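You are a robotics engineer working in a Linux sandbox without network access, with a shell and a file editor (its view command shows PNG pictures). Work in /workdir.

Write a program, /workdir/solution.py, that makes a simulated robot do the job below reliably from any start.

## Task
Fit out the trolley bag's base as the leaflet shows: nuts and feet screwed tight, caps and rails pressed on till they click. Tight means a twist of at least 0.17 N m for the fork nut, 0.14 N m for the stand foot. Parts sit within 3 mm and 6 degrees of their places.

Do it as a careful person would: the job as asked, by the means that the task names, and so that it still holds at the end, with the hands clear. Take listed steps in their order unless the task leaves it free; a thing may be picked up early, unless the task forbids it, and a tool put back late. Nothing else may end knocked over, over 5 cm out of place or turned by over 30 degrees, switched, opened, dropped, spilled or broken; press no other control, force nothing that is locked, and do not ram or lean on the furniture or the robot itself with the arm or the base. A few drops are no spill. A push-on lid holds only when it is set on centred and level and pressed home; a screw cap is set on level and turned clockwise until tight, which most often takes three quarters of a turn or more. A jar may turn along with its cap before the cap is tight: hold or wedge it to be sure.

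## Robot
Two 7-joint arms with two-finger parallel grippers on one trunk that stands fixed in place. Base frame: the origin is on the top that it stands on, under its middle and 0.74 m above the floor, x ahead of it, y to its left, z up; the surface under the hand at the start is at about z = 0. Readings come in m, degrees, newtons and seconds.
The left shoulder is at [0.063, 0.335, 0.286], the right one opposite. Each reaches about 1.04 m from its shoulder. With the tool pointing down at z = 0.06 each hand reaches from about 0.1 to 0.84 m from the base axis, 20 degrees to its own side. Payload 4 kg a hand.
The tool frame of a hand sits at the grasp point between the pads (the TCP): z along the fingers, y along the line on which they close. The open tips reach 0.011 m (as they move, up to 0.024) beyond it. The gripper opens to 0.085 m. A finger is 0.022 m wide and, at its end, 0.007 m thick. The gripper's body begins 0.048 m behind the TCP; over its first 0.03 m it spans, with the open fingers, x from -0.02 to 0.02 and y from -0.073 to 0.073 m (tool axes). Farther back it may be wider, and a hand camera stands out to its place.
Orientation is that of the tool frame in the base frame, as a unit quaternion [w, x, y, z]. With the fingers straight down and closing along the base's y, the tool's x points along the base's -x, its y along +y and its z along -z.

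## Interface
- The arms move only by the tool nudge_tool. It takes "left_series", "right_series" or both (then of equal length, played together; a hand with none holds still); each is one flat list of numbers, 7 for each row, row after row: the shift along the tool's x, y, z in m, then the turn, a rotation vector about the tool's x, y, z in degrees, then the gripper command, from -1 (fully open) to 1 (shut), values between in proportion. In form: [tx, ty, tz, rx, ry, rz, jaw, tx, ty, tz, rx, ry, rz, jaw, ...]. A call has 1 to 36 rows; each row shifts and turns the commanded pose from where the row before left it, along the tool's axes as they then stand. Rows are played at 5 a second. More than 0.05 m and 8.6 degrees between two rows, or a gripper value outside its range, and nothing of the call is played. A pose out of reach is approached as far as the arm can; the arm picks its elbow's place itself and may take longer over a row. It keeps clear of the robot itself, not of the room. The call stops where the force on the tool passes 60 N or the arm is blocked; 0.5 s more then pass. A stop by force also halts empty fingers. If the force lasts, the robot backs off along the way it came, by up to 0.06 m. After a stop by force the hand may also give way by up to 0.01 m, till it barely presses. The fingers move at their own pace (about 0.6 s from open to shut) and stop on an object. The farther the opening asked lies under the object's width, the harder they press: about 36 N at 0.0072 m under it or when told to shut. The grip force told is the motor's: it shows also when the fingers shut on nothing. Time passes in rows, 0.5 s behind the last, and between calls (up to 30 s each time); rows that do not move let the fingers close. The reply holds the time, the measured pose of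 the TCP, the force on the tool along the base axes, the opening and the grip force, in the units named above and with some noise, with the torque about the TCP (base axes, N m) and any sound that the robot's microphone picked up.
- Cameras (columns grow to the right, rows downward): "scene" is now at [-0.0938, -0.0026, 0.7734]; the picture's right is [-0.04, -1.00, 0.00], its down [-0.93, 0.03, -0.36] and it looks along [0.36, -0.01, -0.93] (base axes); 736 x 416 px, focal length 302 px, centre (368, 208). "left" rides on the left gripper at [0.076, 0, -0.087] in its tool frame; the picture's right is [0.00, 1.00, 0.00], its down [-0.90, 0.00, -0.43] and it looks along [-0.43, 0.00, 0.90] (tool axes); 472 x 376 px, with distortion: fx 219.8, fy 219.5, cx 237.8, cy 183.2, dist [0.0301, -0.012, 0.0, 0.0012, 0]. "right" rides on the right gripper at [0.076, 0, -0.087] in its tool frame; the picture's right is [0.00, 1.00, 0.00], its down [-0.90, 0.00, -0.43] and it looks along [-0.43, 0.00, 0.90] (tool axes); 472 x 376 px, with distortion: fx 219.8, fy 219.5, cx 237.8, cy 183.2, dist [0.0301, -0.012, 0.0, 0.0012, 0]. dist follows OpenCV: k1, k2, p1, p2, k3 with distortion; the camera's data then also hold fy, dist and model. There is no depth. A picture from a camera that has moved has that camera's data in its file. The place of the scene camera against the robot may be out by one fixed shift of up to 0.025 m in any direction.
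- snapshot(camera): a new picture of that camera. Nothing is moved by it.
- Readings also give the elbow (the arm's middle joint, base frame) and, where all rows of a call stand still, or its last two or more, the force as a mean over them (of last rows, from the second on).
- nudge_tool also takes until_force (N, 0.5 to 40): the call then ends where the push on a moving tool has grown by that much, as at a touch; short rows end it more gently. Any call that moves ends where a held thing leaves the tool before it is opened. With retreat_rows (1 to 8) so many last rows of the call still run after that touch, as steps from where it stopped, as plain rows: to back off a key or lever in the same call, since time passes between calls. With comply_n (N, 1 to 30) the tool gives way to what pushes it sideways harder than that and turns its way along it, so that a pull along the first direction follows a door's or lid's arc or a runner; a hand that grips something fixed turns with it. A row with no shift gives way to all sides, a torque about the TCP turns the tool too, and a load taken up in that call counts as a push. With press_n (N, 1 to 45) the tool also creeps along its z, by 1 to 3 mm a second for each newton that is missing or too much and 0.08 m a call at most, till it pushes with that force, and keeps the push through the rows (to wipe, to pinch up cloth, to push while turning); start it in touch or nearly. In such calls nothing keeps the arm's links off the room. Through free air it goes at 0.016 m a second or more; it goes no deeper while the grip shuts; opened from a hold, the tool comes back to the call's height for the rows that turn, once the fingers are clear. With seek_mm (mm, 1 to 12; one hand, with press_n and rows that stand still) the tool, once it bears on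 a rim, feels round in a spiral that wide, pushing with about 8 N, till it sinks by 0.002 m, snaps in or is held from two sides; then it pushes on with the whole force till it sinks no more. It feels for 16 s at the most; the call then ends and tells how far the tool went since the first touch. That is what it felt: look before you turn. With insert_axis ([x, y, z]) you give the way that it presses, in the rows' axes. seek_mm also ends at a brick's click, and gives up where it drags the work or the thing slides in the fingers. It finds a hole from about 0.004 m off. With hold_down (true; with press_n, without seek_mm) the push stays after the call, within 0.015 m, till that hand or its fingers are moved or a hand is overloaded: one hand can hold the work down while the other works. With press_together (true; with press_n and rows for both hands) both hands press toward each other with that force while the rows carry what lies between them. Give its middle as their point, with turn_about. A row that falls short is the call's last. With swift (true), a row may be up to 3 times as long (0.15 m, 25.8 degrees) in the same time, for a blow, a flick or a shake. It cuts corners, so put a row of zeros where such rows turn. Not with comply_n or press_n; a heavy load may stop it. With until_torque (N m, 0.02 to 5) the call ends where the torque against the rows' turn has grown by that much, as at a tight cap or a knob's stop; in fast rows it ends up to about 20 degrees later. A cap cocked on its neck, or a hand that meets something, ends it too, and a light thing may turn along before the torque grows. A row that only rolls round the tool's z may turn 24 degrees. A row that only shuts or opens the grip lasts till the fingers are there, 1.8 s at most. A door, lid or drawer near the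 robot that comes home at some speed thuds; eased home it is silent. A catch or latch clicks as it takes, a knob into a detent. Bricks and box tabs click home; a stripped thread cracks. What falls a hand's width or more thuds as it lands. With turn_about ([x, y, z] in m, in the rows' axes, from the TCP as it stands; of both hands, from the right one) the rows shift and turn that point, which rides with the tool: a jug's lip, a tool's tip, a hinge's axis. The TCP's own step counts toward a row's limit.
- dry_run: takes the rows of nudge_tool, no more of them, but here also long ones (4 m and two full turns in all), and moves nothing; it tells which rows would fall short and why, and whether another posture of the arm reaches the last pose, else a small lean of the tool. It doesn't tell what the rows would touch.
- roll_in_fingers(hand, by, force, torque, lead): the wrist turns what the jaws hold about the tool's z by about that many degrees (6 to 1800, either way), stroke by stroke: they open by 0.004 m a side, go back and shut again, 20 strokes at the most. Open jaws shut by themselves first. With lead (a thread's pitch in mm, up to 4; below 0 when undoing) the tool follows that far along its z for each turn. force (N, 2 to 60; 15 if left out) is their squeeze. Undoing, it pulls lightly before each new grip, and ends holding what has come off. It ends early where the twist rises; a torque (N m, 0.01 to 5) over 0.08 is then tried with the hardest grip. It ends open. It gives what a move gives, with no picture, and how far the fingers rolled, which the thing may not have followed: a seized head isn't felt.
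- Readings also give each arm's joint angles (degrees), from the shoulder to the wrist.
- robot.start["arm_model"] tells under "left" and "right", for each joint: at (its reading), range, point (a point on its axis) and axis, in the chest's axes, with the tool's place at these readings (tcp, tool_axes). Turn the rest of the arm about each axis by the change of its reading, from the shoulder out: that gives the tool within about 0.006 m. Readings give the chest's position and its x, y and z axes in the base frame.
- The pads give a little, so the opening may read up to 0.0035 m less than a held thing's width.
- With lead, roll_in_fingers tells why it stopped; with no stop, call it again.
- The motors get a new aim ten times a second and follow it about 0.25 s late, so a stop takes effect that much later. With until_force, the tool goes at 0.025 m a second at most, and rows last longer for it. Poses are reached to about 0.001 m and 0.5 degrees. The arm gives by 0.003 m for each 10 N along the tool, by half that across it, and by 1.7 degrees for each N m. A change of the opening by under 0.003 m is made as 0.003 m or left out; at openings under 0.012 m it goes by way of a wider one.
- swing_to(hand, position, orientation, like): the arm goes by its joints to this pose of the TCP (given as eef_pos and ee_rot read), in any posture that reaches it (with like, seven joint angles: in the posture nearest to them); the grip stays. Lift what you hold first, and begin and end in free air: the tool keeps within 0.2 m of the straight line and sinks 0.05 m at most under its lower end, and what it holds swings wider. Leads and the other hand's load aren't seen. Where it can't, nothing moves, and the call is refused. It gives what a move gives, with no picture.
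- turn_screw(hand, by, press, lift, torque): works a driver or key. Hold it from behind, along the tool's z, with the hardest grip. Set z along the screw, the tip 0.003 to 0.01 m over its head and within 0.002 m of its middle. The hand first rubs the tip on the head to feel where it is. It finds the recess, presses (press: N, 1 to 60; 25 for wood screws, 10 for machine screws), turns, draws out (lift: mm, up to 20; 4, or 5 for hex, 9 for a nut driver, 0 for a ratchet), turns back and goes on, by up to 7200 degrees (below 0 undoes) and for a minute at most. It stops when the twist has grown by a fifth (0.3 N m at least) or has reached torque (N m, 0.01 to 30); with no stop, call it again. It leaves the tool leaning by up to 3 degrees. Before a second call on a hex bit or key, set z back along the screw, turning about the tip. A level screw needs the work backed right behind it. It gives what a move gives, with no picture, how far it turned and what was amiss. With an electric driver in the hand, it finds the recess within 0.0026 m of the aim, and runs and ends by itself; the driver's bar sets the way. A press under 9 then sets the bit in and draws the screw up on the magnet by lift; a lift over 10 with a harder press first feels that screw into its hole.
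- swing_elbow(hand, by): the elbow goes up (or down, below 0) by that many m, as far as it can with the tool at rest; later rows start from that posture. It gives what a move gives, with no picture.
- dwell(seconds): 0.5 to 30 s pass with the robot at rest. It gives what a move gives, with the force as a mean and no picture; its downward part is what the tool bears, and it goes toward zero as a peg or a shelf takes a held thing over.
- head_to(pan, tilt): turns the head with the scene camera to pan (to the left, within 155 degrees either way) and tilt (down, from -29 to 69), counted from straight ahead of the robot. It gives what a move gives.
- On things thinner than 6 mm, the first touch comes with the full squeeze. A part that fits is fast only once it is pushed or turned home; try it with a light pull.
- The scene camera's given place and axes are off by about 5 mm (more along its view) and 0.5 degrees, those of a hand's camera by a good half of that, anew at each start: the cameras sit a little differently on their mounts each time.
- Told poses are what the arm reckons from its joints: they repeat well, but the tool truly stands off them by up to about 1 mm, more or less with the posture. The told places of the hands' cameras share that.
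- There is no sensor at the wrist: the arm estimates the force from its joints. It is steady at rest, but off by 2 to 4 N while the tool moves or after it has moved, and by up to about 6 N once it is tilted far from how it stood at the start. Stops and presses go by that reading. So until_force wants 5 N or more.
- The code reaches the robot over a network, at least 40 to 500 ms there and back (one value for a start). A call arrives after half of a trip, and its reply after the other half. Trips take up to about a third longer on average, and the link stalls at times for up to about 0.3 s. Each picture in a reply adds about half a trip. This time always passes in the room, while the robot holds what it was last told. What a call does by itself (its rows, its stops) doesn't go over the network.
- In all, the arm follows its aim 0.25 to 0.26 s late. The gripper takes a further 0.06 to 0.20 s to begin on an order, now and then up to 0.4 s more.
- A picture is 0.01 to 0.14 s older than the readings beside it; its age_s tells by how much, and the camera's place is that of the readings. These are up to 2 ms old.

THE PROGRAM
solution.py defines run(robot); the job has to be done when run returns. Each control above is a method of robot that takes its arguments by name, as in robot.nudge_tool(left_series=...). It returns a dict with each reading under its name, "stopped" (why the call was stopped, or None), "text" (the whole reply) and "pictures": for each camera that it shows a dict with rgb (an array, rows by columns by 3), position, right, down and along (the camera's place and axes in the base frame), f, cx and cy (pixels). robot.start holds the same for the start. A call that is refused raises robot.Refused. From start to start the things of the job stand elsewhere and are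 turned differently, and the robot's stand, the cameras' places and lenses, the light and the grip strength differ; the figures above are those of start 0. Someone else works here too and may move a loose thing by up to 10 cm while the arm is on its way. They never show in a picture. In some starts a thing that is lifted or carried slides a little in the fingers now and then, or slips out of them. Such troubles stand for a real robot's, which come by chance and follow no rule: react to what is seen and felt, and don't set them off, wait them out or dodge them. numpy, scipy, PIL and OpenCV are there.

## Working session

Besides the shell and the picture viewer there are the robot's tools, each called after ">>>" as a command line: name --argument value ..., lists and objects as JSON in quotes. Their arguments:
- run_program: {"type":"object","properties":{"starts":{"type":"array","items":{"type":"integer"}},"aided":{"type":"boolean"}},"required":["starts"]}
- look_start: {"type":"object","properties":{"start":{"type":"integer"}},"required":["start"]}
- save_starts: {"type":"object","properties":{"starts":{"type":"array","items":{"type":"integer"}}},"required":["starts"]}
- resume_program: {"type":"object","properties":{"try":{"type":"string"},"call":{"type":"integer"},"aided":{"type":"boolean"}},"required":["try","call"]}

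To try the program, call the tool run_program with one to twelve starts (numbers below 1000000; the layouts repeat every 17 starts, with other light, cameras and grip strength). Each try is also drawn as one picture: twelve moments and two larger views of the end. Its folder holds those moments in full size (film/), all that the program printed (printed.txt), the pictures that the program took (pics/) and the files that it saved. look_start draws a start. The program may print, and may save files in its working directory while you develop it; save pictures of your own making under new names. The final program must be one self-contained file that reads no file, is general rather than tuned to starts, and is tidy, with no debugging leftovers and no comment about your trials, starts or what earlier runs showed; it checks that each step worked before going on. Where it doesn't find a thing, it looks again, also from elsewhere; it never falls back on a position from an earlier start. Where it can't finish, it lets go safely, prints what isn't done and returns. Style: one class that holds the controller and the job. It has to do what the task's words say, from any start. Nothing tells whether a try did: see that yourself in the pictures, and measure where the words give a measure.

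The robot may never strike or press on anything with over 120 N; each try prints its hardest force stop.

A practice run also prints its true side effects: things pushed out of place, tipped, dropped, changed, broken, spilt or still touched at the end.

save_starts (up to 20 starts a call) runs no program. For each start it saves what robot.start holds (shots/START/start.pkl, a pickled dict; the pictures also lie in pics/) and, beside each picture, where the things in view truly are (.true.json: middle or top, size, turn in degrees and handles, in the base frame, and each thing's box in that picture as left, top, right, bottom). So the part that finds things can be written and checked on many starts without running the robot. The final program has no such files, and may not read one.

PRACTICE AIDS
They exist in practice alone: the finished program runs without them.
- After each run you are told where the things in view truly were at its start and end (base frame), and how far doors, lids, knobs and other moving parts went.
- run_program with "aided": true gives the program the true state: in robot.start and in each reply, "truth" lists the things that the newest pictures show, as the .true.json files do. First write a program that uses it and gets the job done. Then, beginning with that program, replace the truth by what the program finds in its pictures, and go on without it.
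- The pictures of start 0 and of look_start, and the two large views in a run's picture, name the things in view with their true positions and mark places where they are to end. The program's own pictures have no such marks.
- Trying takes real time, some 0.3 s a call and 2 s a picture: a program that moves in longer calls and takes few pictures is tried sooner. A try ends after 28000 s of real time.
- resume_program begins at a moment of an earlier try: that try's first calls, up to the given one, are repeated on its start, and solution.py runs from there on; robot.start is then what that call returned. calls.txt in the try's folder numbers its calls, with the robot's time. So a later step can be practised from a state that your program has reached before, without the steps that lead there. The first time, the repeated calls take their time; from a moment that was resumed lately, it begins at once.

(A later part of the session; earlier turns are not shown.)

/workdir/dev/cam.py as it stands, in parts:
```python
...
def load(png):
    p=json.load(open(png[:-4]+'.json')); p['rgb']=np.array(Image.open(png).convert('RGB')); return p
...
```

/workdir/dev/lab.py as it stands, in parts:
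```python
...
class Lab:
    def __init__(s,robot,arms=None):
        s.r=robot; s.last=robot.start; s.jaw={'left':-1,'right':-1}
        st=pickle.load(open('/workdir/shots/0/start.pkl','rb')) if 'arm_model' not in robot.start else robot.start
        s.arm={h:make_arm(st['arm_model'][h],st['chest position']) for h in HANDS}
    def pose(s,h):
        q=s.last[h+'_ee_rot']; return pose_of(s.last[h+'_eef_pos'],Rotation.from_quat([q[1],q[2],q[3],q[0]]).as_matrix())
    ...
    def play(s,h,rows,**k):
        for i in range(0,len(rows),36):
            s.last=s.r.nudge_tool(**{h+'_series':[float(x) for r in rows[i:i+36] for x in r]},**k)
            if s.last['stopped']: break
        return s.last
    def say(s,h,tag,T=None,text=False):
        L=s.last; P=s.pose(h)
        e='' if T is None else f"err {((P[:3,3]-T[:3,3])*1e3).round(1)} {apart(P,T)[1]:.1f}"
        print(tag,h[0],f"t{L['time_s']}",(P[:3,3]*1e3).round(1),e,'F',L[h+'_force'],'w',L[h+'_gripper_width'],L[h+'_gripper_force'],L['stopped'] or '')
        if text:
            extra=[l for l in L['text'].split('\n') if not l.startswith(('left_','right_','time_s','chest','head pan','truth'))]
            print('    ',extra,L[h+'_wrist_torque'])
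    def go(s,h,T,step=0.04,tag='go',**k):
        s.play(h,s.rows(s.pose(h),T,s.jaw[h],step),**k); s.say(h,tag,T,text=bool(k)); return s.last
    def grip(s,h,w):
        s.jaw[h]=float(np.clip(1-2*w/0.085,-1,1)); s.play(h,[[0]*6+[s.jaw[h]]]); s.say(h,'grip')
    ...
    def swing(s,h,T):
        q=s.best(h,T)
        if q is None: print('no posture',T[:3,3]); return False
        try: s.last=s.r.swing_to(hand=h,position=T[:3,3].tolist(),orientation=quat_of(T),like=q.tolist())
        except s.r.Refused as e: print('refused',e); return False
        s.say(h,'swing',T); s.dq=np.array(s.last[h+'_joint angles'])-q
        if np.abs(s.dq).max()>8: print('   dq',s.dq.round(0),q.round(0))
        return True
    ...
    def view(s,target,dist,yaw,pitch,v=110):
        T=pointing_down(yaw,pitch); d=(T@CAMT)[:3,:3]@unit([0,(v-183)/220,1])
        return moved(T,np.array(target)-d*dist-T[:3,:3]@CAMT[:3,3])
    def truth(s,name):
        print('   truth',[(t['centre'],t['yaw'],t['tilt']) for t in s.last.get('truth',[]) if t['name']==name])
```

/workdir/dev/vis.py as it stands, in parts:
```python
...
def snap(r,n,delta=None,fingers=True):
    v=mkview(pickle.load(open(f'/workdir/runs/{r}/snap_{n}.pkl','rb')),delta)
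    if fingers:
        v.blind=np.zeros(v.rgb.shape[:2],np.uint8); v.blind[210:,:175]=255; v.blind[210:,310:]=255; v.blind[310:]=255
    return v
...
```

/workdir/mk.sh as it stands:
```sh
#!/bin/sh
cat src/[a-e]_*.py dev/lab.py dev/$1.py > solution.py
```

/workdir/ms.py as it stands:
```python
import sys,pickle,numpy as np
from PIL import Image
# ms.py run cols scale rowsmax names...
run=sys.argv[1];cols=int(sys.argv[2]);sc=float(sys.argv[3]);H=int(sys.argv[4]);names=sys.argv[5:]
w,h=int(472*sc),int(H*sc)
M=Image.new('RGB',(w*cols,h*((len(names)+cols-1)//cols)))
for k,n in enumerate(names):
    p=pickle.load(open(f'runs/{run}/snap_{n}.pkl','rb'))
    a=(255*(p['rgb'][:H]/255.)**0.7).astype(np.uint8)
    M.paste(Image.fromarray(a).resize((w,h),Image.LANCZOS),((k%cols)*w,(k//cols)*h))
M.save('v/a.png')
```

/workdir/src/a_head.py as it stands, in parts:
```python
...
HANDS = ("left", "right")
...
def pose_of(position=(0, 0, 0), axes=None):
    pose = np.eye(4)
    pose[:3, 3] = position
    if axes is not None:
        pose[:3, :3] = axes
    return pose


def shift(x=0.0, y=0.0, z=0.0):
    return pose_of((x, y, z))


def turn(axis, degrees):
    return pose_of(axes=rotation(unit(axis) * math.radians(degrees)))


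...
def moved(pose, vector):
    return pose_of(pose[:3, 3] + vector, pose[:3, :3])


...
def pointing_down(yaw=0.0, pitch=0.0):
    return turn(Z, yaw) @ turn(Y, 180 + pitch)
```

View /workdir/v/a.png

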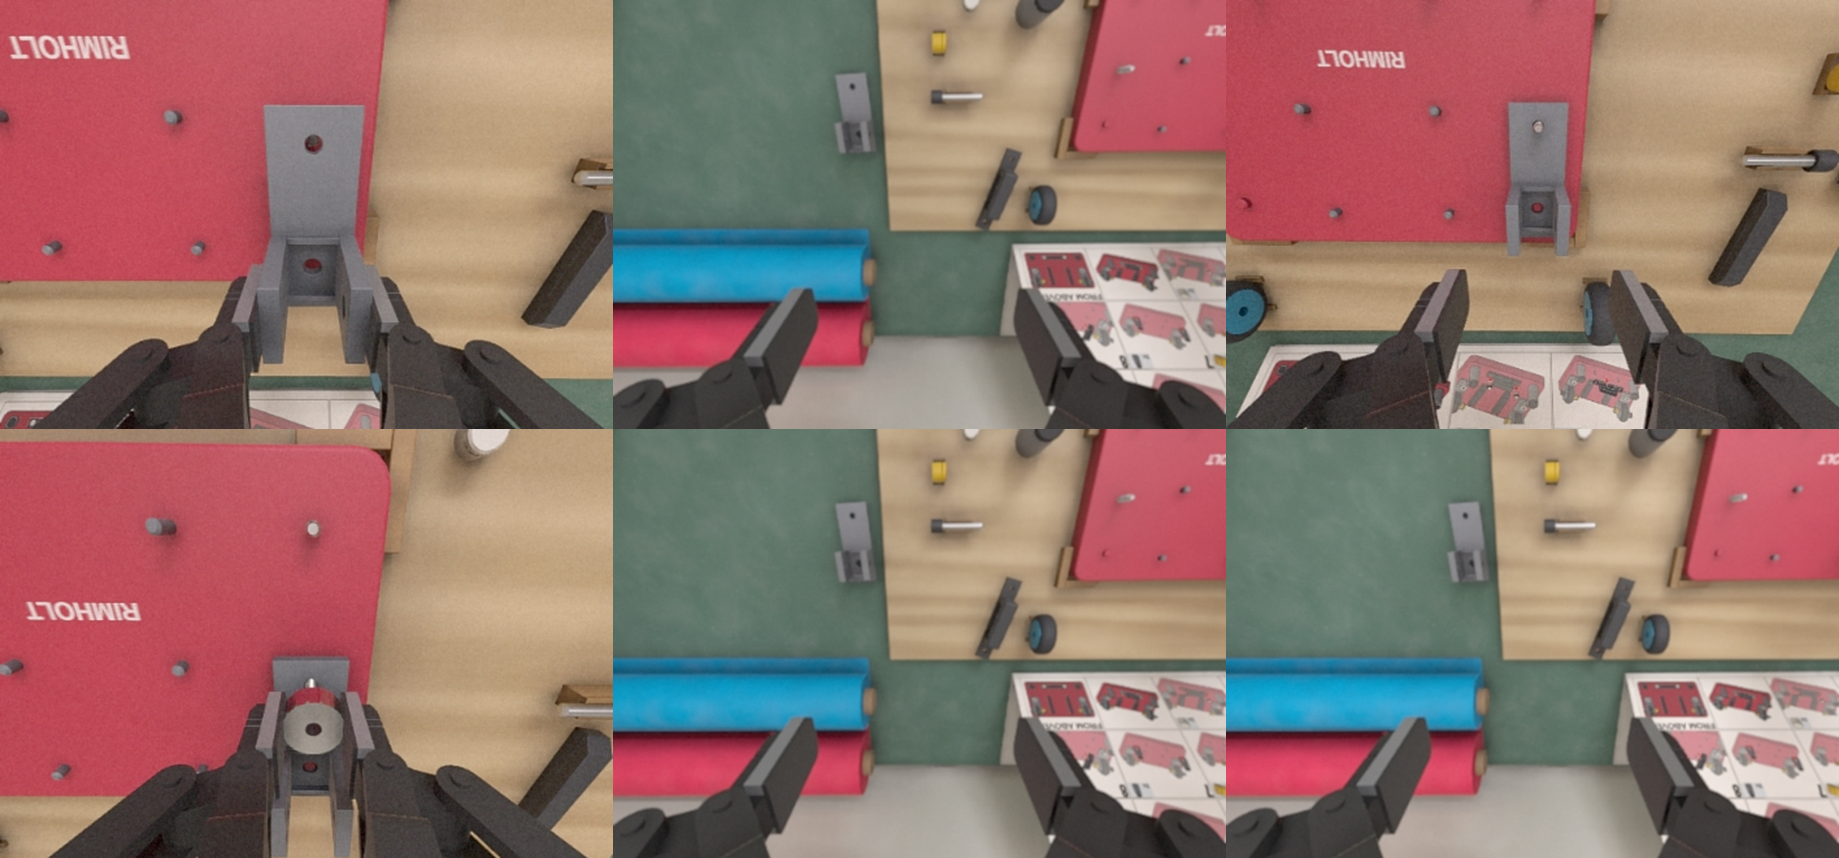

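```bash
cd /workdir; grep -n -i "refus\|no posture" runs/007_start0/printed.txt; cat > dev/e5.py <<'E'
import time
PAN=np.array([0.2896,-0.0797,0.0367])
def pick(d,h,T,w,open_):
    d.grip(h,open_); d.swing(h,moved(T,Z*0.09)); d.go(h,moved(T,Z*0.02)); d.go(h,T,step=0.01); d.grip(h,0); d.go(h,moved(T,Z*0.1),step=0.03)
def J(w): return float(np.clip(1-2*w/0.085,-1,1))
def run(robot):
    d=Lab(robot); h='left'
    F=shift(0.4606,0.2821,0.0082)@turn(Z,190.3); G=shift(0.023,0,0.043)@pointing_down(0)
    pick(d,h,F@G,0.038,0.06)
    F=pose_of(PAN+[0.039,0.108,0]); T=F@G
    d.swing(h,moved(T,Z*0.07)); d.go(h,moved(T,Z*0.027),step=0.02)
    d.go(h,moved(T,-Z*0.004),step=0.005,until_force=6)
    d.grip(h,0.06); d.go(h,moved(T,Z*0.08))
    N=shift(0.0606,0.0933,-0.0008); G=shift(0,0,0.0265)@pointing_down(-45)
    pick(d,h,N@G,0.025,0.05)
    N=pose_of(PAN+[0.006,0.108,0.005]); G=shift(0,0,0.0265)@pointing_down(-80); T=N@G
    d.swing(h,moved(T,Z*0.08)); d.go(h,moved(T,Z*0.022),step=0.02)
    d.go(h,moved(T,-Z*0.002),step=0.004,until_force=6)
    print(d.last['left_joint angles'],d.last["left joints allow a turn about the tool's z of"])
    for k in range(10):
        n=13
        d.play(h,[[0,0,24/360*0.001,0,0,24,d.jaw[h]]]*n,until_torque=0.25); d.say(h,'fwd',text=True); print(d.last['left_joint angles'])
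        if d.last['stopped']: break
        d.jaw[h]=J(0.034); d.play(h,[[0]*6+[d.jaw[h]]]+[[0,0,0,0,0,-24,d.jaw[h]]]*n+[[0]*6+[1]]); d.jaw[h]=1; d.say(h,'back')
    d.snap(h,'nut_t'); d.truth('fork nut')
    d.last=robot.dwell(seconds=0.5); d.say(h,'dwell',text=True)
    d.last=robot.roll_in_fingers(hand=h,by=120,force=15,torque=0.25,lead=1.0); d.say(h,'roll',text=True)
    d.snap(h,'nut_t2'); d.truth('fork nut')
E
./mk.sh e5
```

```text
7:no posture [ 0.2969 -0.034   0.1902]
```

>>> run_program --starts '[0,17]' --aided true

```text
start 0: the program ran to its end; ended at 143 s after 37 calls; force stops 0; side effects: none; picture: runs/008_start0/film.png
truly, at the start (base frame, m): grab handle middle [0.442, -0.302, 0.026], turned 163.0 degrees; wheel fork middle [0.461, 0.282, 0.033], turned 100.0 degrees; trolley wheel middle [0.455, 0.085, 0.037], turned -29.0 degrees; axle pin middle [0.32, 0.208, 0.027], turned -180.0 degrees; wheel fork middle [0.341, -0.495, 0.024], turned -87.0 degrees; trolley wheel middle [0.455, -0.245, 0.037], turned -29.0 degrees; axle pin middle [0.321, -0.367, 0.027], turned 0.0 degrees; fork nut middle [0.061, 0.093, 0.008], turned 124.0 degrees; axle cap middle [0.267, 0.23, 0.026], turned 180.0 degrees; skid rail middle [0.392, 0.21, 0.018], turned 79.0 degrees; stand foot middle [0.06, 0.215, 0.031], turned -76.0 degrees; handle cap middle [0.187, 0.1, 0.016], turned 127.0 degrees; axle cap middle [0.267, -0.39, 0.026], turned 0.0 degrees; skid rail middle [0.349, 0.311, 0.016], turned -23.0 degrees; stand foot middle [0.235, -0.288, 0.04], turned -95.0 degrees; handle cap middle [0.227, -0.356, 0.016], turned -14.0 degrees
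truly, at the end (base frame, m): grab handle middle [0.442, -0.302, 0.026], turned 163.0 degrees; wheel fork middle [0.329, 0.028, 0.061], turned -91.0 degrees; trolley wheel middle [0.455, 0.085, 0.037], turned -9.0 degrees; axle pin middle [0.32, 0.208, 0.027], turned -180.0 degrees; wheel fork middle [0.341, -0.495, 0.024], turned -87.0 degrees; trolley wheel middle [0.455, -0.245, 0.037], turned -9.0 degrees; axle pin middle [0.321, -0.367, 0.027], turned 0.0 degrees; fork nut middle [0.296, 0.028, 0.051], turned 52.0 degrees; axle cap middle [0.267, 0.23, 0.026], turned 180.0 degrees; skid rail middle [0.392, 0.21, 0.018], turned 79.0 degrees; stand foot middle [0.06, 0.215, 0.031], turned -76.0 degrees; handle cap middle [0.187, 0.1, 0.016], turned 127.0 degrees; axle cap middle [0.267, -0.39, 0.026], turned 0.0 degrees; skid rail middle [0.349, 0.311, 0.016], turned -23.0 degrees; stand foot middle [0.235, -0.288, 0.04], turned -95.0 degrees; handle cap middle [0.227, -0.356, 0.016], turned -14.0 degrees
61.8 [295.9  28.1  74.3]  F [0.4, 1.2, 3.7] w 0.0231 36.0 
     ["left joints allow a turn about the tool's z of: [90.0, -360.0]"] [0.04, 0.08, 0.04]
[6.5, 68.0, -85.5, 115.5, 71.9, 76.7, 92.8]
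back l t67.9 [295.7  28.3  73. ]  F [-2.3, -0.3, 0.8] w 0.0231 35.7 
fwd l t72.5 [295.8  28.1  72.6]  F [-1.8, 0.9, -0.7] w 0.0231 35.8 
     ["left joints allow a turn about the tool's z of: [80.0, -360.0]"] [0.18, -0.14, 0.08]
[10.8, 50.9, -65.5, 115.9, 59.4, 55.3, 103.6]
back l t78.2 [295.7  28.   72. ]  F [-0.4, -0.6, 0.1] w 0.0231 35.2 
fwd l t87.0 [295.9  27.9  71.6]  F [-0.2, 1.0, 1.0] w 0.0231 35.7 
     ["left joints allow a turn about the tool's z of: [80.0, -360.0]"] [-0.05, 0.05, 0.12]
[12.8, 48.4, -61.1, 115.6, 56.0, 52.2, 106.7]
back l t92.9 [295.4  28.2  70.5]  F [-0.6, 1.0, 0.7] w 0.0231 35.8 
fwd l t98.1 [295.7  28.1  70.1]  F [0.1, 1.3, 1.9] w 0.0231 35.9 
     ["left joints allow a turn about the tool's z of: [80.0, -360.0]"] [0.14, -0.02, 0.11]
[12.0, 49.3, -62.4, 116.0, 57.6, 52.7, 105.3]
back l t104.0 [295.4  27.7  70. ]  F [0.6, -1.4, -0.2] w 0.0231 36.4 
fwd l t108.7 [296.1  27.5  69.3]  F [-0.1, 0.5, 2.4] w 0.0231 35.2 
     ["left joints allow a turn about the tool's z of: [80.0, -360.0]"] [0.09, -0.18, 0.05]
[10.1, 53.3, -67.8, 116.0, 61.9, 57.5, 101.6]
back l t114.7 [295.   28.   68.5]  F [-0.5, -0.5, -1.3] w 0.0231 35.3 
fwd l t119.2 [295.9  28.   68.2]  F [-2.1, 0.5, 2.7] w 0.0231 35.9 
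     ["left joints allow a turn about the tool's z of: [80.0, -360.0]"] [0.17, -0.34, 0.02]
[11.1, 51.4, -65.1, 116.2, 60.3, 54.9, 102.9]
back l t125.1 [295.6  28.2  67. ]  F [-0.8, 0.3, 0.4] w 0.0231 35.8 
fwd l t130.4 [294.9  27.9  67.3]  F [-1.6, 1.3, 1.1] w 0.0227 36.3 stopped in row 13 (left hand): the torque grew by the amount asked; the commanded pose is now the measured one
     ["left joints allow a turn about the tool's z of: [100.0, -360.0]", 'stopped in row 13 (left hand): the torque grew by the amount asked; the commanded pose is now the measured one'] [-0.03, 0.12, -0.12]
[18.6, 42.5, -49.7, 116.2, 48.2, 44.0, 93.6]
   truth [([0.295, 0.028, 0.051], 56.0, 0)]
dwell l t131.8 [295.9  28.   67.2]  F [-1.7, 0.6, 0.2] w 0.0231 35.8 
     [] [0.12, -0.06, 0.06]
roll l t142.8 [296.5  27.7  67.4]  F [-1.2, 0.5, 2.1] w 0.0347 0.1 the twist at the wrist rose to the torque asked for
     ['fingers rolled: 1.0', 'strokes: 2', 'stopped: the twist at the wrist rose to the torque asked for'] [0.11, -0.02, 0.01]
   truth [([0.296, 0.028, 0.051], 52.0, 0)]

start 17: the program ran to its end; ended at 81 s after 27 calls; force stops 0; side effects: none; picture: runs/008_start17/film.png
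truly, at the start (base frame, m): grab handle middle [0.442, -0.302, 0.026], turned 163.0 degrees; wheel fork middle [0.461, 0.282, 0.033], turned 100.0 degrees; trolley wheel middle [0.455, 0.085, 0.037], turned -29.0 degrees; axle pin middle [0.32, 0.208, 0.027], turned -180.0 degrees; wheel fork middle [0.341, -0.495, 0.024], turned -87.0 degrees; trolley wheel middle [0.455, -0.245, 0.037], turned -29.0 degrees; axle pin middle [0.32, -0.368, 0.027], turned 0.0 degrees; fork nut middle [0.061, 0.093, 0.008], turned 124.0 degrees; axle cap middle [0.267, 0.23, 0.026], turned 180.0 degrees; skid rail middle [0.392, 0.21, 0.018], turned 79.0 degrees; stand foot middle [0.06, 0.215, 0.031], turned -76.0 degrees; handle cap middle [0.187, 0.1, 0.016], turned 127.0 degrees; axle cap middle [0.267, -0.39, 0.026], turned 0.0 degrees; skid rail middle [0.349, 0.31, 0.016], turned -23.0 degrees; stand foot middle [0.235, -0.288, 0.04], turned -95.0 degrees; handle cap middle [0.227, -0.356, 0.016], turned -14.0 degrees
truly, at the end (base frame, m): grab handle middle [0.442, -0.302, 0.026], turned 163.0 degrees; wheel fork middle [0.328, 0.028, 0.061], turned -90.0 degrees; trolley wheel middle [0.455, 0.085, 0.037], turned -9.0 degrees; axle pin middle [0.32, 0.207, 0.027], turned -180.0 degrees; wheel fork middle [0.341, -0.495, 0.024], turned -87.0 degrees; trolley wheel middle [0.455, -0.245, 0.037], turned -9.0 degrees; axle pin middle [0.32, -0.368, 0.027], turned 0.0 degrees; fork nut middle [0.296, 0.029, 0.055], turned 168.0 degrees; axle cap middle [0.267, 0.23, 0.026], turned 180.0 degrees; skid rail middle [0.392, 0.21, 0.018], turned 79.0 degrees; stand foot middle [0.06, 0.215, 0.031], turned -76.0 degrees; handle cap middle [0.187, 0.1, 0.016], turned 127.0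 degrees; axle cap middle [0.267, -0.39, 0.026], turned 0.0 degrees; skid rail middle [0.349, 0.311, 0.016], turned -23.0 degrees; stand foot middle [0.235, -0.288, 0.04], turned -95.0 degrees; handle cap middle [0.227, -0.356, 0.016], turned -14.0 degrees
now lies on the row's line, as far along as the tool got"] [-0.09, -0.39, -0.29]
grip l t27.4 [351.3  27.8  79.3]  F [-0.7, 1.6, 1.9] w 0.0602 0.1 
go l t28.6 [352.   29.  160.1] err [0.4 0.7 0.4] 0.6 F [-1.5, 1.9, -1.1] w 0.0602 0.0 
grip l t29.7 [351.6  29.2 159.7]  F [-1.5, 2.1, -0.9] w 0.0499 0.0 
swing l t32.3 [ 60.5  93.  115.8] err [-0.1 -0.3  0.1] 0.0 F [1.3, 1.1, -1.6] w 0.0499 0.0 
go l t33.4 [60.6 94.1 45.9] err [0.  0.8 0.2] 0.2 F [-1.5, -0.2, 0.7] w 0.0499 0.1 
go l t35.1 [60.6 92.4 25.2] err [ 0.  -0.9 -0.5] 0.2 F [-0.3, 1.7, -0.6] w 0.0499 0.1 
grip l t36.3 [60.5 92.3 25.4]  F [-0.6, 1.1, -0.4] w 0.0243 44.8 
go l t37.9 [ 60.   94.3 125.9] err [-0.6  1.   0.2] 0.1 F [-0.8, 2.4, -0.8] w 0.0243 44.5 
swing l t52.3 [295.1  28.6 148. ] err [-0.5  0.3 -0.2] 0.2 F [0.4, -0.9, -0.3] w 0.0243 44.9 
go l t53.5 [295.8  28.5  89.6] err [ 0.2  0.2 -0.6] 0.4 F [-0.2, 1.7, 1.1] w 0.0243 44.8 
go l t55.3 [296.2  27.9  74.3] err [ 0.6 -0.4  8.1] 0.2 F [-0.9, 0.6, 3.1] w 0.0243 45.2 stopped in row 6 (left hand): the force on the tool changed by as much as was asked; the commanded pose now lies on the row's line, as far along as the tool got
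     ["left joints allow a turn about the tool's z of: [360.0, -90.0]", "stopped in row 6 (left hand): the force on the tool changed by as much as was asked; the commanded pose now lies on the row's line, as far along as the tool got"] [0.02, -0.27, 0.06]
[52.9, 30.5, 1.6, 116.9, -1.6, 32.7, -150.0] [360.0, -90.0]
fwd l t60.4 [296.1  28.3  73.4]  F [-1.9, 1.6, 0.3] w 0.0243 44.9 
     ["left joints allow a turn about the tool's z of: [90.0, -360.0]"] [-0.17, -0.53, -0.02]
[6.6, 68.2, -85.5, 115.4, 71.9, 77.0, 93.0]
back l t66.1 [296.4  27.3  73.1]  F [-0.8, -1.2, 0.6] w 0.0243 44.6 
fwd l t71.1 [296.5  28.6  72.1]  F [-1.9, 3.5, -0.9] w 0.0243 44.7 stopped in row 9 (left hand): the torque grew by the amount asked; the commanded pose is now the measured one
     ["left joints allow a turn about the tool's z of: [190.0, -290.0]", 'stopped in row 9 (left hand): the torque grew by the amount asked; the commanded pose is now the measured one'] [-0.24, -0.28, -0.32]
[39.2, 32.4, -17.5, 116.2, 17.3, 34.0, 36.1]
   truth [([0.296, 0.027, 0.056], -71.0, 0)]
dwell l t72.5 [296.5  28.6  72.1]  F [-1.5, 2.3, -1.3] w 0.0243 44.9 
     [] [-0.17, -0.29, -0.26]
roll l t80.3 [296.1  27.5  71.8]  F [-0.3, 1.5, 0.8] w 0.0358 0.0 
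     ['fingers rolled: 120.0', 'strokes: 2'] [-0.27, -0.13, -0.1]
   truth [([0.296, 0.029, 0.055], 168.0, 0)]
```

```bash
cd /workdir; ls -ld --time-style=full-iso runs/00[89]*; tail -n +20 runs/008_start0/printed.txt | cut -c1-260 | sed 's/"left joints allow[^"]*"//' | awk 'NR<12 || NR>26'
```

```text
drwxr-xr-x 4 agent agent 4096 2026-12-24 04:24:43.164676990 +0000 runs/008_start0
drwxr-xr-x 4 agent agent 4096 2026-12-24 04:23:09.636672518 +0000 runs/008_start17
go l t54.7 [295.3  28.5  90.9] err [-0.3  0.2  0.7] 0.1 F [-0.6, 0.1, -1.0] w 0.0245 35.5 
go l t56.7 [295.   28.5  74.7] err [-0.6  0.2  8.5] 0.1 F [-1.5, -1.1, 0.3] w 0.0231 36.0 stopped in row 7 (left hand): the force on the tool changed by as much as was asked; the commanded pose now lies on the row's line, as far along as the tool got
     [, "stopped in row 7 (left hand): the force on the tool changed by as much as was asked; the commanded pose now lies on the row's line, as far along as the tool got"] [0.23, -0.16, 0.16]
[53.2, 30.4, 1.9, 116.9, -1.8, 32.9, -150.0] [360.0, -90.0]
fwd l t61.8 [295.9  28.1  74.3]  F [0.4, 1.2, 3.7] w 0.0231 36.0 
     [] [0.04, 0.08, 0.04]
[6.5, 68.0, -85.5, 115.5, 71.9, 76.7, 92.8]
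back l t67.9 [295.7  28.3  73. ]  F [-2.3, -0.3, 0.8] w 0.0231 35.7 
fwd l t72.5 [295.8  28.1  72.6]  F [-1.8, 0.9, -0.7] w 0.0231 35.8 
     [] [0.18, -0.14, 0.08]
[10.8, 50.9, -65.5, 115.9, 59.4, 55.3, 103.6]
[11.1, 51.4, -65.1, 116.2, 60.3, 54.9, 102.9]
back l t125.1 [295.6  28.2  67. ]  F [-0.8, 0.3, 0.4] w 0.0231 35.8 
fwd l t130.4 [294.9  27.9  67.3]  F [-1.6, 1.3, 1.1] w 0.0227 36.3 stopped in row 13 (left hand): the torque grew by the amount asked; the commanded pose is now the measured one
     [, 'stopped in row 13 (left hand): the torque grew by the amount asked; the commanded pose is now the measured one'] [-0.03, 0.12, -0.12]
[18.6, 42.5, -49.7, 116.2, 48.2, 44.0, 93.6]
   truth [([0.295, 0.028, 0.051], 56.0, 0)]
dwell l t131.8 [295.9  28.   67.2]  F [-1.7, 0.6, 0.2] w 0.0231 35.8 
     [] [0.12, -0.06, 0.06]
roll l t142.8 [296.5  27.7  67.4]  F [-1.2, 0.5, 2.1] w 0.0347 0.1 the twist at the wrist rose to the torque asked for
     ['fingers rolled: 1.0', 'strokes: 2', 'stopped: the twist at the wrist rose to the torque asked for'] [0.11, -0.02, 0.01]
   truth [([0.296, 0.028, 0.051], 52.0, 0)]
```

```bash
cd /workdir; cp shots/0/start.pkl /tmp/s0.pkl; python3 - <<'E'
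import pickle
st=pickle.load(open('/workdir/shots/0/start.pkl','rb'))
open('/workdir/dev/armconst.py','w').write('ARM0='+repr({k:st[k] for k in ('arm_model','chest position')})+'\n')
s=open('/workdir/dev/lab.py').read()
s=s.replace("pickle.load(open('/workdir/shots/0/start.pkl','rb'))","ARM0")
s=s.replace("""            print('    ',extra,L[h+'_wrist_torque'])""","""            print('    ',[e for e in extra if 'joints allow' not in e and e!=L['stopped']],L[h+'_wrist_torque'])""").replace("L['stopped'] or '')","(L['stopped'] or '')[:75])")
s=s.replace("s.r=robot; s.last=robot.start; s.jaw={'left':-1,'right':-1}","s.r=robot; s.last=robot.start; s.jaw={h:1-2*min(0.085,s.last[h+'_gripper_width'])/0.085 if s.last[h+'_gripper_force']<3 else 1 for h in HANDS}")
s+='''
PAN=np.array([0.2896,-0.0797,0.0367])
def pick(d,h,T,open_):
    d.grip(h,open_); d.swing(h,moved(T,Z*0.09)); d.go(h,moved(T,Z*0.02)); d.go(h,T,step=0.01); d.grip(h,0); d.go(h,moved(T,Z*0.1),step=0.03)
def J(w): return float(np.clip(1-2*w/0.085,-1,1))
'''
open('/workdir/dev/lab.py','w').write(s)
E
sed -i 's#dev/lab.py#dev/armconst.py dev/lab.py#' mk.sh
cat > dev/e6.py <<'E'
def run(robot):
    d=Lab(robot); h='left'
    print([k for k in robot.start if 'arm' in k])
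    d.go(h,moved(d.pose(h),Z*0.1))
    AX=PAN+[0.062,0.108,0.035]
    pick(d,h,shift(0.4548,0.085,0.0368+0.015+0.024)@pointing_down(0),0.045)
    d.swing('right',d.view(AX,0.22,100,-35))
    T=pose_of(AX+[0,0,0.039])@pointing_down(0)
    d.swing(h,moved(T,Z*0.07)); d.go(h,moved(T,Z*0.045),step=0.02); d.snap(h,'wh_hover')
    d.go(h,moved(T,-Z*0.004),step=0.005,until_force=6)
    d.grip(h,0.04); d.go(h,moved(T,Z*0.08)); d.snap('right','wh_done'); d.truth('trolley wheel')
    pick(d,h,shift(0.3204,0.2389-0.0015,0.026+0.019)@pointing_down(90),0.04)
    T=pose_of(AX+[0,0.019+0.014-0.0015,0.019])@pointing_down(90)
    d.swing(h,moved(T,[0,0.055,0.06])); d.go(h,moved(T,[0,0.055,0]),step=0.02); d.snap(h,'pin_hover')
    d.go(h,moved(T,[0,-0.003,0]),step=0.005,until_force=8); d.snap(h,'pin_in'); d.truth('axle pin'); d.truth('trolley wheel')
    d.grip(h,0.035); d.go(h,moved(d.pose(h),Z*0.08)); d.snap('right','pin_done'); d.truth('axle pin')
    pick(d,h,shift(0.2666,0.2376-0.0125,0.0252+0.020)@pointing_down(90),0.04)
    T=pose_of(AX+[0,-0.019-0.0125,0.020])@pointing_down(90)
    d.swing(h,moved(T,[0,-0.018,0.06])); d.go(h,moved(T,[0,-0.018,0]),step=0.02); d.snap(h,'cap_hover')
    for k in range(7):
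        d.go(h,moved(T,[0,-0.012+k*0.0025,0]),step=0.003,until_force=20); d.snap(h,f'cap{k}'); d.truth('axle pin'); d.truth('axle cap')
    d.grip(h,0.035); d.go(h,moved(d.pose(h),Z*0.08)); d.snap(h,'cap_done');d.truth('axle pin'); d.truth('axle cap')
E
./mk.sh e6
```

```text
(no output)
```

>>> resume_program --try "008_start0" --call 37 --aided true

```text
start 0: the program ran to its end; ended at 226 s after 55 calls; force stops 0; side effects: none; picture: runs/009_start0/film.png
truly, at the start (base frame, m): grab handle middle [0.442, -0.302, 0.026], turned 163.0 degrees; wheel fork middle [0.461, 0.282, 0.033], turned 100.0 degrees; trolley wheel middle [0.455, 0.085, 0.037], turned -29.0 degrees; axle pin middle [0.32, 0.208, 0.027], turned -180.0 degrees; wheel fork middle [0.341, -0.495, 0.024], turned -87.0 degrees; trolley wheel middle [0.455, -0.245, 0.037], turned -29.0 degrees; axle pin middle [0.321, -0.367, 0.027], turned 0.0 degrees; fork nut middle [0.061, 0.093, 0.008], turned 124.0 degrees; axle cap middle [0.267, 0.23, 0.026], turned 180.0 degrees; skid rail middle [0.392, 0.21, 0.018], turned 79.0 degrees; stand foot middle [0.06, 0.215, 0.031], turned -76.0 degrees; handle cap middle [0.187, 0.1, 0.016], turned 127.0 degrees; axle cap middle [0.267, -0.39, 0.026], turned 0.0 degrees; skid rail middle [0.349, 0.311, 0.016], turned -23.0 degrees; stand foot middle [0.235, -0.288, 0.04], turned -95.0 degrees; handle cap middle [0.227, -0.356, 0.016], turned -14.0 degrees
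truly, at the end (base frame, m): grab handle middle [0.447, -0.338, 0.026], turned 162.0 degrees; wheel fork middle [0.339, -0.008, 0.061], turned -92.0 degrees; trolley wheel middle [0.515, -0.043, 0.037], turned -179.0 degrees; axle pin middle [0.362, -0.006, 0.072], turned 178.0 degrees; wheel fork middle [0.342, -0.517, 0.024], turned -92.0 degrees; trolley wheel middle [0.461, -0.28, 0.037], turned -1.0 degrees; axle pin middle [0.325, -0.402, 0.027], turned -1.0 degrees; fork nut middle [0.305, -0.008, 0.051], turned 52.0 degrees; axle cap middle [0.332, 0.052, 0.017], turned -62.0 degrees; skid rail middle [0.4, 0.178, 0.018], turned 78.0 degrees; stand foot middle [0.06, 0.215, 0.031], turned -76.0 degrees; handle cap middle [0.197, 0.065, 0.016], turned 126.0 degrees; axle cap middle [0.27, -0.422, 0.026], turned 0.0 degrees; skid rail middle [0.356, 0.291, 0.014], turned -14.0 degrees; stand foot middle [0.239, -0.318, 0.04], turned -95.0 degrees; handle cap middle [0.231, -0.387, 0.016], turned -15.0 degrees
-0.5, 0.3, -1.1] w 0.0175 36.1 
refused it found no way there; nothing moved
go l t194.9 [334.9  35.5 100. ] err [-16.7  56.7   8.3] 3.3 F [-8.7, 38.3, 7.5] w 0.0175 35.8 
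go l t199.5 [334.9  35.4 100. ] err [-16.7  50.6   8.3] 3.3 F [-8.6, 38.8, 7.6] w 0.0175 35.8 
     [] [-2.92, -0.57, -0.62]
   truth [([0.356, 0.006, 0.072], 178.0, 90), ([0.323, -0.39, 0.027], 0.0, 90)]
   truth [([0.335, 0.039, 0.08], -166.0, 87), ([0.269, -0.412, 0.026], 0.0, 90)]
go l t204.0 [334.9  35.3 100. ] err [-16.7  48.    8.3] 3.3 F [-8.7, 38.9, 7.5] w 0.0175 36.1 
     [] [-2.93, -0.61, -0.63]
   truth [([0.356, 0.006, 0.072], 178.0, 90), ([0.323, -0.39, 0.027], 0.0, 90)]
   truth [([0.336, 0.039, 0.08], -166.0, 87), ([0.269, -0.412, 0.026], 0.0, 90)]
go l t208.3 [335.   35.2 100. ] err [-16.6  45.4   8.3] 3.2 F [-8.7, 38.9, 7.5] w 0.0175 36.3 
     [] [-2.97, -0.62, -0.61]
   truth [([0.357, 0.006, 0.072], 178.0, 90), ([0.323, -0.39, 0.027], 0.0, 90)]
   truth [([0.336, 0.039, 0.08], -166.0, 87), ([0.269, -0.412, 0.026], 0.0, 90)]
go l t212.3 [335.   35.2  99.9] err [-16.6  42.9   8.2] 3.2 F [-8.8, 39.0, 7.4] w 0.0175 35.9 
     [] [-2.95, -0.59, -0.63]
   truth [([0.357, 0.006, 0.072], 178.0, 90), ([0.323, -0.39, 0.027], 0.0, 90)]
   truth [([0.336, 0.039, 0.08], -166.0, 87), ([0.269, -0.413, 0.026], 0.0, 90)]
go l t216.1 [335.   35.1  99.9] err [-16.6  40.3   8.2] 3.2 F [-8.8, 38.9, 7.5] w 0.0175 36.1 
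     [] [-2.95, -0.59, -0.62]
   truth [([0.357, 0.005, 0.072], 178.0, 90), ([0.323, -0.39, 0.027], 0.0, 90)]
   truth [([0.336, 0.039, 0.08], -166.0, 87), ([0.269, -0.413, 0.026], 0.0, 90)]
go l t220.0 [335.1  35.1  99.9] err [-16.5  37.8   8.2] 3.2 F [-8.8, 38.8, 7.3] w 0.0175 35.6 
     [] [-2.92, -0.6, -0.64]
   truth [([0.357, 0.005, 0.072], 178.0, 90), ([0.323, -0.39, 0.027], 0.0, 90)]
   truth [([0.336, 0.039, 0.08], -166.0, 87), ([0.269, -0.413, 0.026], 0.0, 90)]
go l t223.6 [335.1  35.   99.9] err [-16.5  35.2   8.2] 3.3 F [-8.9, 38.9, 7.5] w 0.0175 36.0 
     [] [-2.94, -0.61, -0.63]
   truth [([0.357, 0.005, 0.072], 178.0, 90), ([0.323, -0.39, 0.027], 0.0, 90)]
   truth [([0.336, 0.039, 0.08], -166.0, 87), ([0.269, -0.413, 0.026], 0.0, 90)]
grip l t224.8 [333.4  34.6  98.8]  F [-9.5, 37.9, 6.3] w 0.0347 0.1 
go l t226.1 [336.2  31.4 152.1] err [  2.8  -3.2 -26.7] 8.3 F [-0.2, 26.2, -46.8] w 0.0347 0.2 
   truth [([0.362, -0.006, 0.072], 178.0, 90), ([0.325, -0.402, 0.027], -1.0, 90)]
   truth [([0.332, 0.052, 0.017], -62.0, 0), ([0.27, -0.422, 0.026], 0.0, 90)]
```

```bash
cd /workdir; ls runs | tail -2; head -34 runs/009*/printed.txt | cut -c1-200
```

```text
008_start17
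009_start0
['arm_model']
go l t144.2 [296.1  28.  167. ] err [-0.4  0.2 -0.5] 0.3 F [-1.0, 0.3, 0.9] w 0.0347 0.1 
grip l t145.2 [295.8  28.1 167.1]  F [-0.8, 0.4, 1.2] w 0.0448 0.0 
swing l t148.8 [455.2  85.  166. ] err [0.4 0.  0.2] 0.4 F [-1.9, 1.4, 0.9] w 0.0448 0.1 
go l t149.8 [454.4  84.6  95.4] err [-0.4 -0.4 -0.4] 0.3 F [-0.1, 0.8, 0.6] w 0.0448 0.0 
go l t150.9 [454.5  85.2  75.8] err [-0.3  0.2  0. ] 0.5 F [-1.8, -0.2, 0.5] w 0.0448 0.0 
grip l t152.1 [454.7  85.   75.9]  F [-2.1, 0.3, 0.5] w 0.0206 35.6 
go l t153.6 [455.1  84.7 175.6] err [ 0.3 -0.3 -0.2] 0.3 F [-1.2, 1.0, -0.3] w 0.0206 35.7 
swing r t158.6 [357.9  -6.  206.8] err [ 0.2  0.5 -0.4] 0.2 F [0.6, -1.4, 0.4] w 0.0851 0.1 
refused it found no way there; nothing moved
go l t160.5 [363.7  40.2 162.8] err [12.1 11.9  7.1] 4.0 F [15.5, 26.0, 14.6] w 0.0206 35.7 
go l t161.7 [360.1  40.1 161.6] err [ 8.5 11.8 54.9] 3.7 F [0.3, 2.0, 0.2] w 0.0206 36.5 stopped in row 2 (left hand): the force on the tool changed by as much as w
     [] [-0.29, 0.12, 0.04]
grip l t162.9 [361.1  40.  161.4]  F [0.2, 1.8, 0.5] w 0.0409 0.1 
go l t163.8 [350.7  29.2 191.6] err [-0.9  0.9  0.9] 0.3 F [-0.8, 0.7, 1.7] w 0.0403 0.1 
   truth [([0.375, -0.011, 0.065], -1.0, 90), ([0.455, -0.245, 0.037], -3.0, 90)]
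grip l t164.8 [350.7  28.9 191.4]  F [-0.8, 0.6, 1.6] w 0.0409 0.0 
swing l t168.8 [320.6 237.4 135.2] err [0.2 0.  0.2] 0.0 F [-0.1, -0.2, 1.1] w 0.0409 0.1 
go l t169.9 [320.1 237.1  64.9] err [-0.3 -0.3 -0.1] 0.2 F [-1.0, -0.3, 0.5] w 0.0403 0.0 
go l t170.9 [320.7 237.6  45.1] err [0.3 0.2 0.1] 0.2 F [2.7, 0.8, 0.7] w 0.0403 0.0 
grip l t172.2 [320.3 237.6  45. ]  F [1.9, 0.9, 0.4] w 0.0157 35.2 
go l t173.6 [319.7 237.5 144.8] err [-0.7  0.1 -0.2] 0.2 F [-1.3, 0.1, -0.8] w 0.0157 36.2 
swing l t175.3 [352.1 114.1 150.7] err [ 0.5 -0.7  0. ] 0.2 F [0.1, 1.5, -1.3] w 0.0157 35.8 
go l t176.8 [351.2 115.9  90.6] err [-0.4  1.1 -0.1] 0.1 F [0.7, 1.8, 0.2] w 0.0157 35.6 
go l t180.0 [351.6  59.4  90.9] err [0.  2.6 0.2] 0.4 F [-0.1, 6.8, 2.2] w 0.0157 35.4 
     [] [0.0, -0.15, 0.09]
   truth [([0.352, 0.029, 0.073], 179.0, 90), ([0.321, -0.367, 0.027], 0.0, 90)]
   truth [([0.375, -0.012, 0.065], 3.0, 90), ([0.455, -0.245, 0.037], 11.0, 90)]
grip l t181.8 [351.6  59.4  90.8]  F [-1.2, 1.1, 0.2] w 0.0353 0.2 
go l t182.9 [348.1  65.5 157.6] err [ -3.5   6.1 -13.2] 4.2 F [1.8, 4.1, -25.3] w 0.0353 0.1 
   truth [([0.352, 0.029, 0.072], 180.0, 90), ([0.321, -0.367, 0.027], 0.0, 90)]
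grip l t184.1 [348.3  65.5 157.8]  F [1.2, 4.9, -25.0] w 0.0403 0.0 
swing l t186.3 [266.1 225.1 135.1] err [-0.5  0.  -0.1] 0.2 F [-0.8, 0.3, 1.1] w 0.0403 0.0 
go l t187.4 [266.9 225.2  66. ] err [0.3 0.1 0.8] 0.2 F [-0.4, -0.2, 2.0] w 0.0403 0.0 
```

```bash
cd /workdir; python3 - <<'E'
s=open('/workdir/dev/e6.py').read()
s=s.replace("    d.swing('right',d.view(AX,0.22,100,-35))\n","").replace("d.snap('right'","d.snap(h")
s=s.replace("for k in range(7):","for k in range(6):").replace("-0.012+k*0.0025","-0.009+k*0.0025")
open('/workdir/dev/e6.py','w').write(s)
s=open('/workdir/dev/lab.py').read()
s=s.replace("print('refused',e); return False","print('refused',e); raise").replace("print('no posture',T[:3,3]); return False","raise RuntimeError('no posture')")
s=s.replace("""        print(tag,h[0],f"t""","""        if tag!='go' or text or max(map(abs,L[h+'_force']))>5: print(tag,h[0],f"t""")
open('/workdir/dev/lab.py','w').write(s)
E
./mk.sh e6
```

```text
(no output)
```

>>> resume_program --try "008_start0" --call 37 --aided true

```text
start 0: the program ran to its end; ended at 204 s after 52 calls; force stops 0; side effects: none; picture: runs/010_start0/film.png
truly, at the start (base frame, m): grab handle middle [0.442, -0.302, 0.026], turned 163.0 degrees; wheel fork middle [0.461, 0.282, 0.033], turned 100.0 degrees; trolley wheel middle [0.455, 0.085, 0.037], turned -29.0 degrees; axle pin middle [0.32, 0.208, 0.027], turned -180.0 degrees; wheel fork middle [0.341, -0.495, 0.024], turned -87.0 degrees; trolley wheel middle [0.455, -0.245, 0.037], turned -29.0 degrees; axle pin middle [0.321, -0.367, 0.027], turned 0.0 degrees; fork nut middle [0.061, 0.093, 0.008], turned 124.0 degrees; axle cap middle [0.267, 0.23, 0.026], turned 180.0 degrees; skid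 rail middle [0.392, 0.21, 0.018], turned 79.0 degrees; stand foot middle [0.06, 0.215, 0.031], turned -76.0 degrees; handle cap middle [0.187, 0.1, 0.016], turned 127.0 degrees; axle cap middle [0.267, -0.39, 0.026], turned 0.0 degrees; skid rail middle [0.349, 0.311, 0.016], turned -23.0 degrees; stand foot middle [0.235, -0.288, 0.04], turned -95.0 degrees; handle cap middle [0.227, -0.356, 0.016], turned -14.0 degrees
truly, at the end (base frame, m): grab handle middle [0.442, -0.298, 0.026], turned 163.0 degrees; wheel fork middle [0.329, 0.032, 0.061], turned -91.0 degrees; trolley wheel middle [0.352, 0.033, 0.072], turned 179.0 degrees; axle pin middle [0.353, 0.044, 0.072], turned 179.0 degrees; wheel fork middle [0.341, -0.495, 0.024], turned -87.0 degrees; trolley wheel middle [0.455, -0.241, 0.037], turned 51.0 degrees; axle pin middle [0.321, -0.364, 0.027], turned 0.0 degrees; fork nut middle [0.296, 0.032, 0.051], turned 52.0 degrees; axle cap middle [0.353, -0.015, 0.045], turned 107.0 degrees; skid rail middle [0.392, 0.214, 0.018], turned 79.0 degrees; stand foot middle [0.06, 0.215, 0.031], turned -76.0 degrees; handle cap middle [0.187, 0.104, 0.016], turned 127.0 degrees; axle cap middle [0.267, -0.386, 0.026], turned 0.0 degrees; skid rail middle [0.349, 0.314, 0.016], turned -23.0 degrees; stand foot middle [0.235, -0.284, 0.04], turned -95.0 degrees; handle cap middle [0.228, -0.352, 0.016], turned -14.0 degrees
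67, 0.027], 0.0, 90)]
   truth [([0.352, 0.027, 0.072], 168.0, 90), ([0.455, -0.245, 0.037], 8.0, 90)]
grip l t180.6 [351.6  59.3  90.9]  F [-0.1, 0.6, 1.3] w 0.0353 0.1 
   truth [([0.352, 0.029, 0.072], 180.0, 90), ([0.321, -0.367, 0.027], 0.0, 90)]
grip l t182.9 [351.7  57.3 171.1]  F [0.4, 0.4, 0.2] w 0.0403 0.1 
swing l t185.1 [266.1 225.4 135.5] err [-0.5  0.3  0.3] 0.3 F [0.1, 1.4, 0.7] w 0.0403 0.2 
grip l t188.7 [267.3 224.2  45.3]  F [-0.4, 0.3, 3.3] w 0.0175 35.1 
swing l t192.8 [352.1 -21.7 151.6] err [ 0.5 -0.5 -0.1] 0.1 F [-1.2, 0.5, 1.5] w 0.0175 35.9 
go l t195.5 [351.9 -12.1  92. ] err [0.3 0.1 0.3] 0.2 F [-1.2, 0.1, 0.2] w 0.0175 35.8 
     [] [0.25, -0.31, 0.15]
   truth [([0.352, 0.032, 0.072], -178.0, 90), ([0.321, -0.367, 0.027], 0.0, 90)]
   truth [([0.353, -0.006, 0.074], -180.0, 90), ([0.267, -0.39, 0.026], 0.0, 90)]
go l t196.6 [351.5  -9.4  91.6] err [-0.1  0.3 -0.1] 0.4 F [-1.0, 0.7, 1.0] w 0.0175 35.3 
     [] [-0.06, -0.27, 0.08]
   truth [([0.352, 0.035, 0.072], 180.0, 90), ([0.321, -0.367, 0.027], 0.0, 90)]
   truth [([0.352, -0.003, 0.073], -180.0, 90), ([0.267, -0.39, 0.026], 0.0, 90)]
go l t197.6 [351.3  -7.2  91.4] err [-0.3 -0.  -0.3] 0.5 F [-0.6, 1.2, 1.8] w 0.0175 36.3 
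     [] [-0.09, -0.1, 0.22]
   truth [([0.352, 0.037, 0.072], 179.0, 90), ([0.321, -0.367, 0.027], 0.0, 90)]
   truth [([0.352, -0.001, 0.073], -179.0, 90), ([0.267, -0.39, 0.026], 0.0, 90)]
go l t198.8 [351.6  -5.4  92.5] err [ 0.  -0.7  0.8] 0.3 F [-0.9, -0.4, 1.8] w 0.0175 35.8 
     [] [0.08, -0.21, 0.15]
   truth [([0.352, 0.039, 0.072], -175.0, 89), ([0.321, -0.367, 0.027], 0.0, 90)]
   truth [([0.352, 0.001, 0.074], -180.0, 90), ([0.267, -0.39, 0.026], 0.0, 90)]
go l t200.0 [351.6  -4.9  92. ] err [ 0.  -2.7  0.3] 0.4 F [-1.2, -5.9, 1.7] w 0.0175 35.9 
     [] [-0.05, -0.31, 0.08]
   truth [([0.352, 0.04, 0.072], 179.0, 90), ([0.321, -0.367, 0.027], 0.0, 90)]
   truth [([0.352, 0.001, 0.074], -180.0, 90), ([0.267, -0.39, 0.026], 0.0, 90)]
go l t201.2 [352.   -1.2  92.9] err [ 0.4 -1.5  1.2] 0.4 F [-0.8, -9.1, 3.0] w 0.0175 36.3 
     [] [0.02, -0.06, -0.01]
   truth [([0.352, 0.044, 0.072], -177.0, 89), ([0.321, -0.364, 0.027], 0.0, 90)]
   truth [([0.353, 0.005, 0.074], -179.0, 90), ([0.267, -0.386, 0.026], 0.0, 90)]
grip l t202.9 [352.1  -1.2  92.7]  F [0.0, 0.3, 2.4] w 0.0353 0.1 
   truth [([0.353, 0.044, 0.072], 179.0, 90), ([0.321, -0.364, 0.027], 0.0, 90)]
   truth [([0.353, -0.015, 0.045], 107.0, 180), ([0.267, -0.386, 0.026], 0.0, 90)]
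```

```bash
cd /workdir; head -22 runs/010*/printed.txt | grep -v '^swing\|^grip' | cut -c1-170; python3 ms.py 010_start0 3 1.3 330 wh_hover pin_hover pin_in cap_hover cap5 cap_done
```

```text
['arm_model']
go l t160.0 [351.9  28.3 110. ] err [ 0.3 -0.   3.3] 0.3 F [-0.6, 2.2, 1.0] w 0.0206 36.0 stopped in row 10 (left hand): the force on the tool changed by as much as 
     [] [-0.24, -0.06, 0.02]
   truth [([0.352, 0.029, 0.071], 179.0, 90), ([0.455, -0.245, 0.037], -4.0, 90)]
go l t178.7 [351.7  59.3  91.1] err [0.1 2.5 0.4] 0.5 F [1.1, 5.3, 1.8] w 0.0157 36.0 
     [] [0.16, 0.06, 0.18]
   truth [([0.352, 0.029, 0.073], 176.0, 91), ([0.321, -0.367, 0.027], 0.0, 90)]
   truth [([0.352, 0.027, 0.072], 168.0, 90), ([0.455, -0.245, 0.037], 8.0, 90)]
   truth [([0.352, 0.029, 0.072], 180.0, 90), ([0.321, -0.367, 0.027], 0.0, 90)]
```

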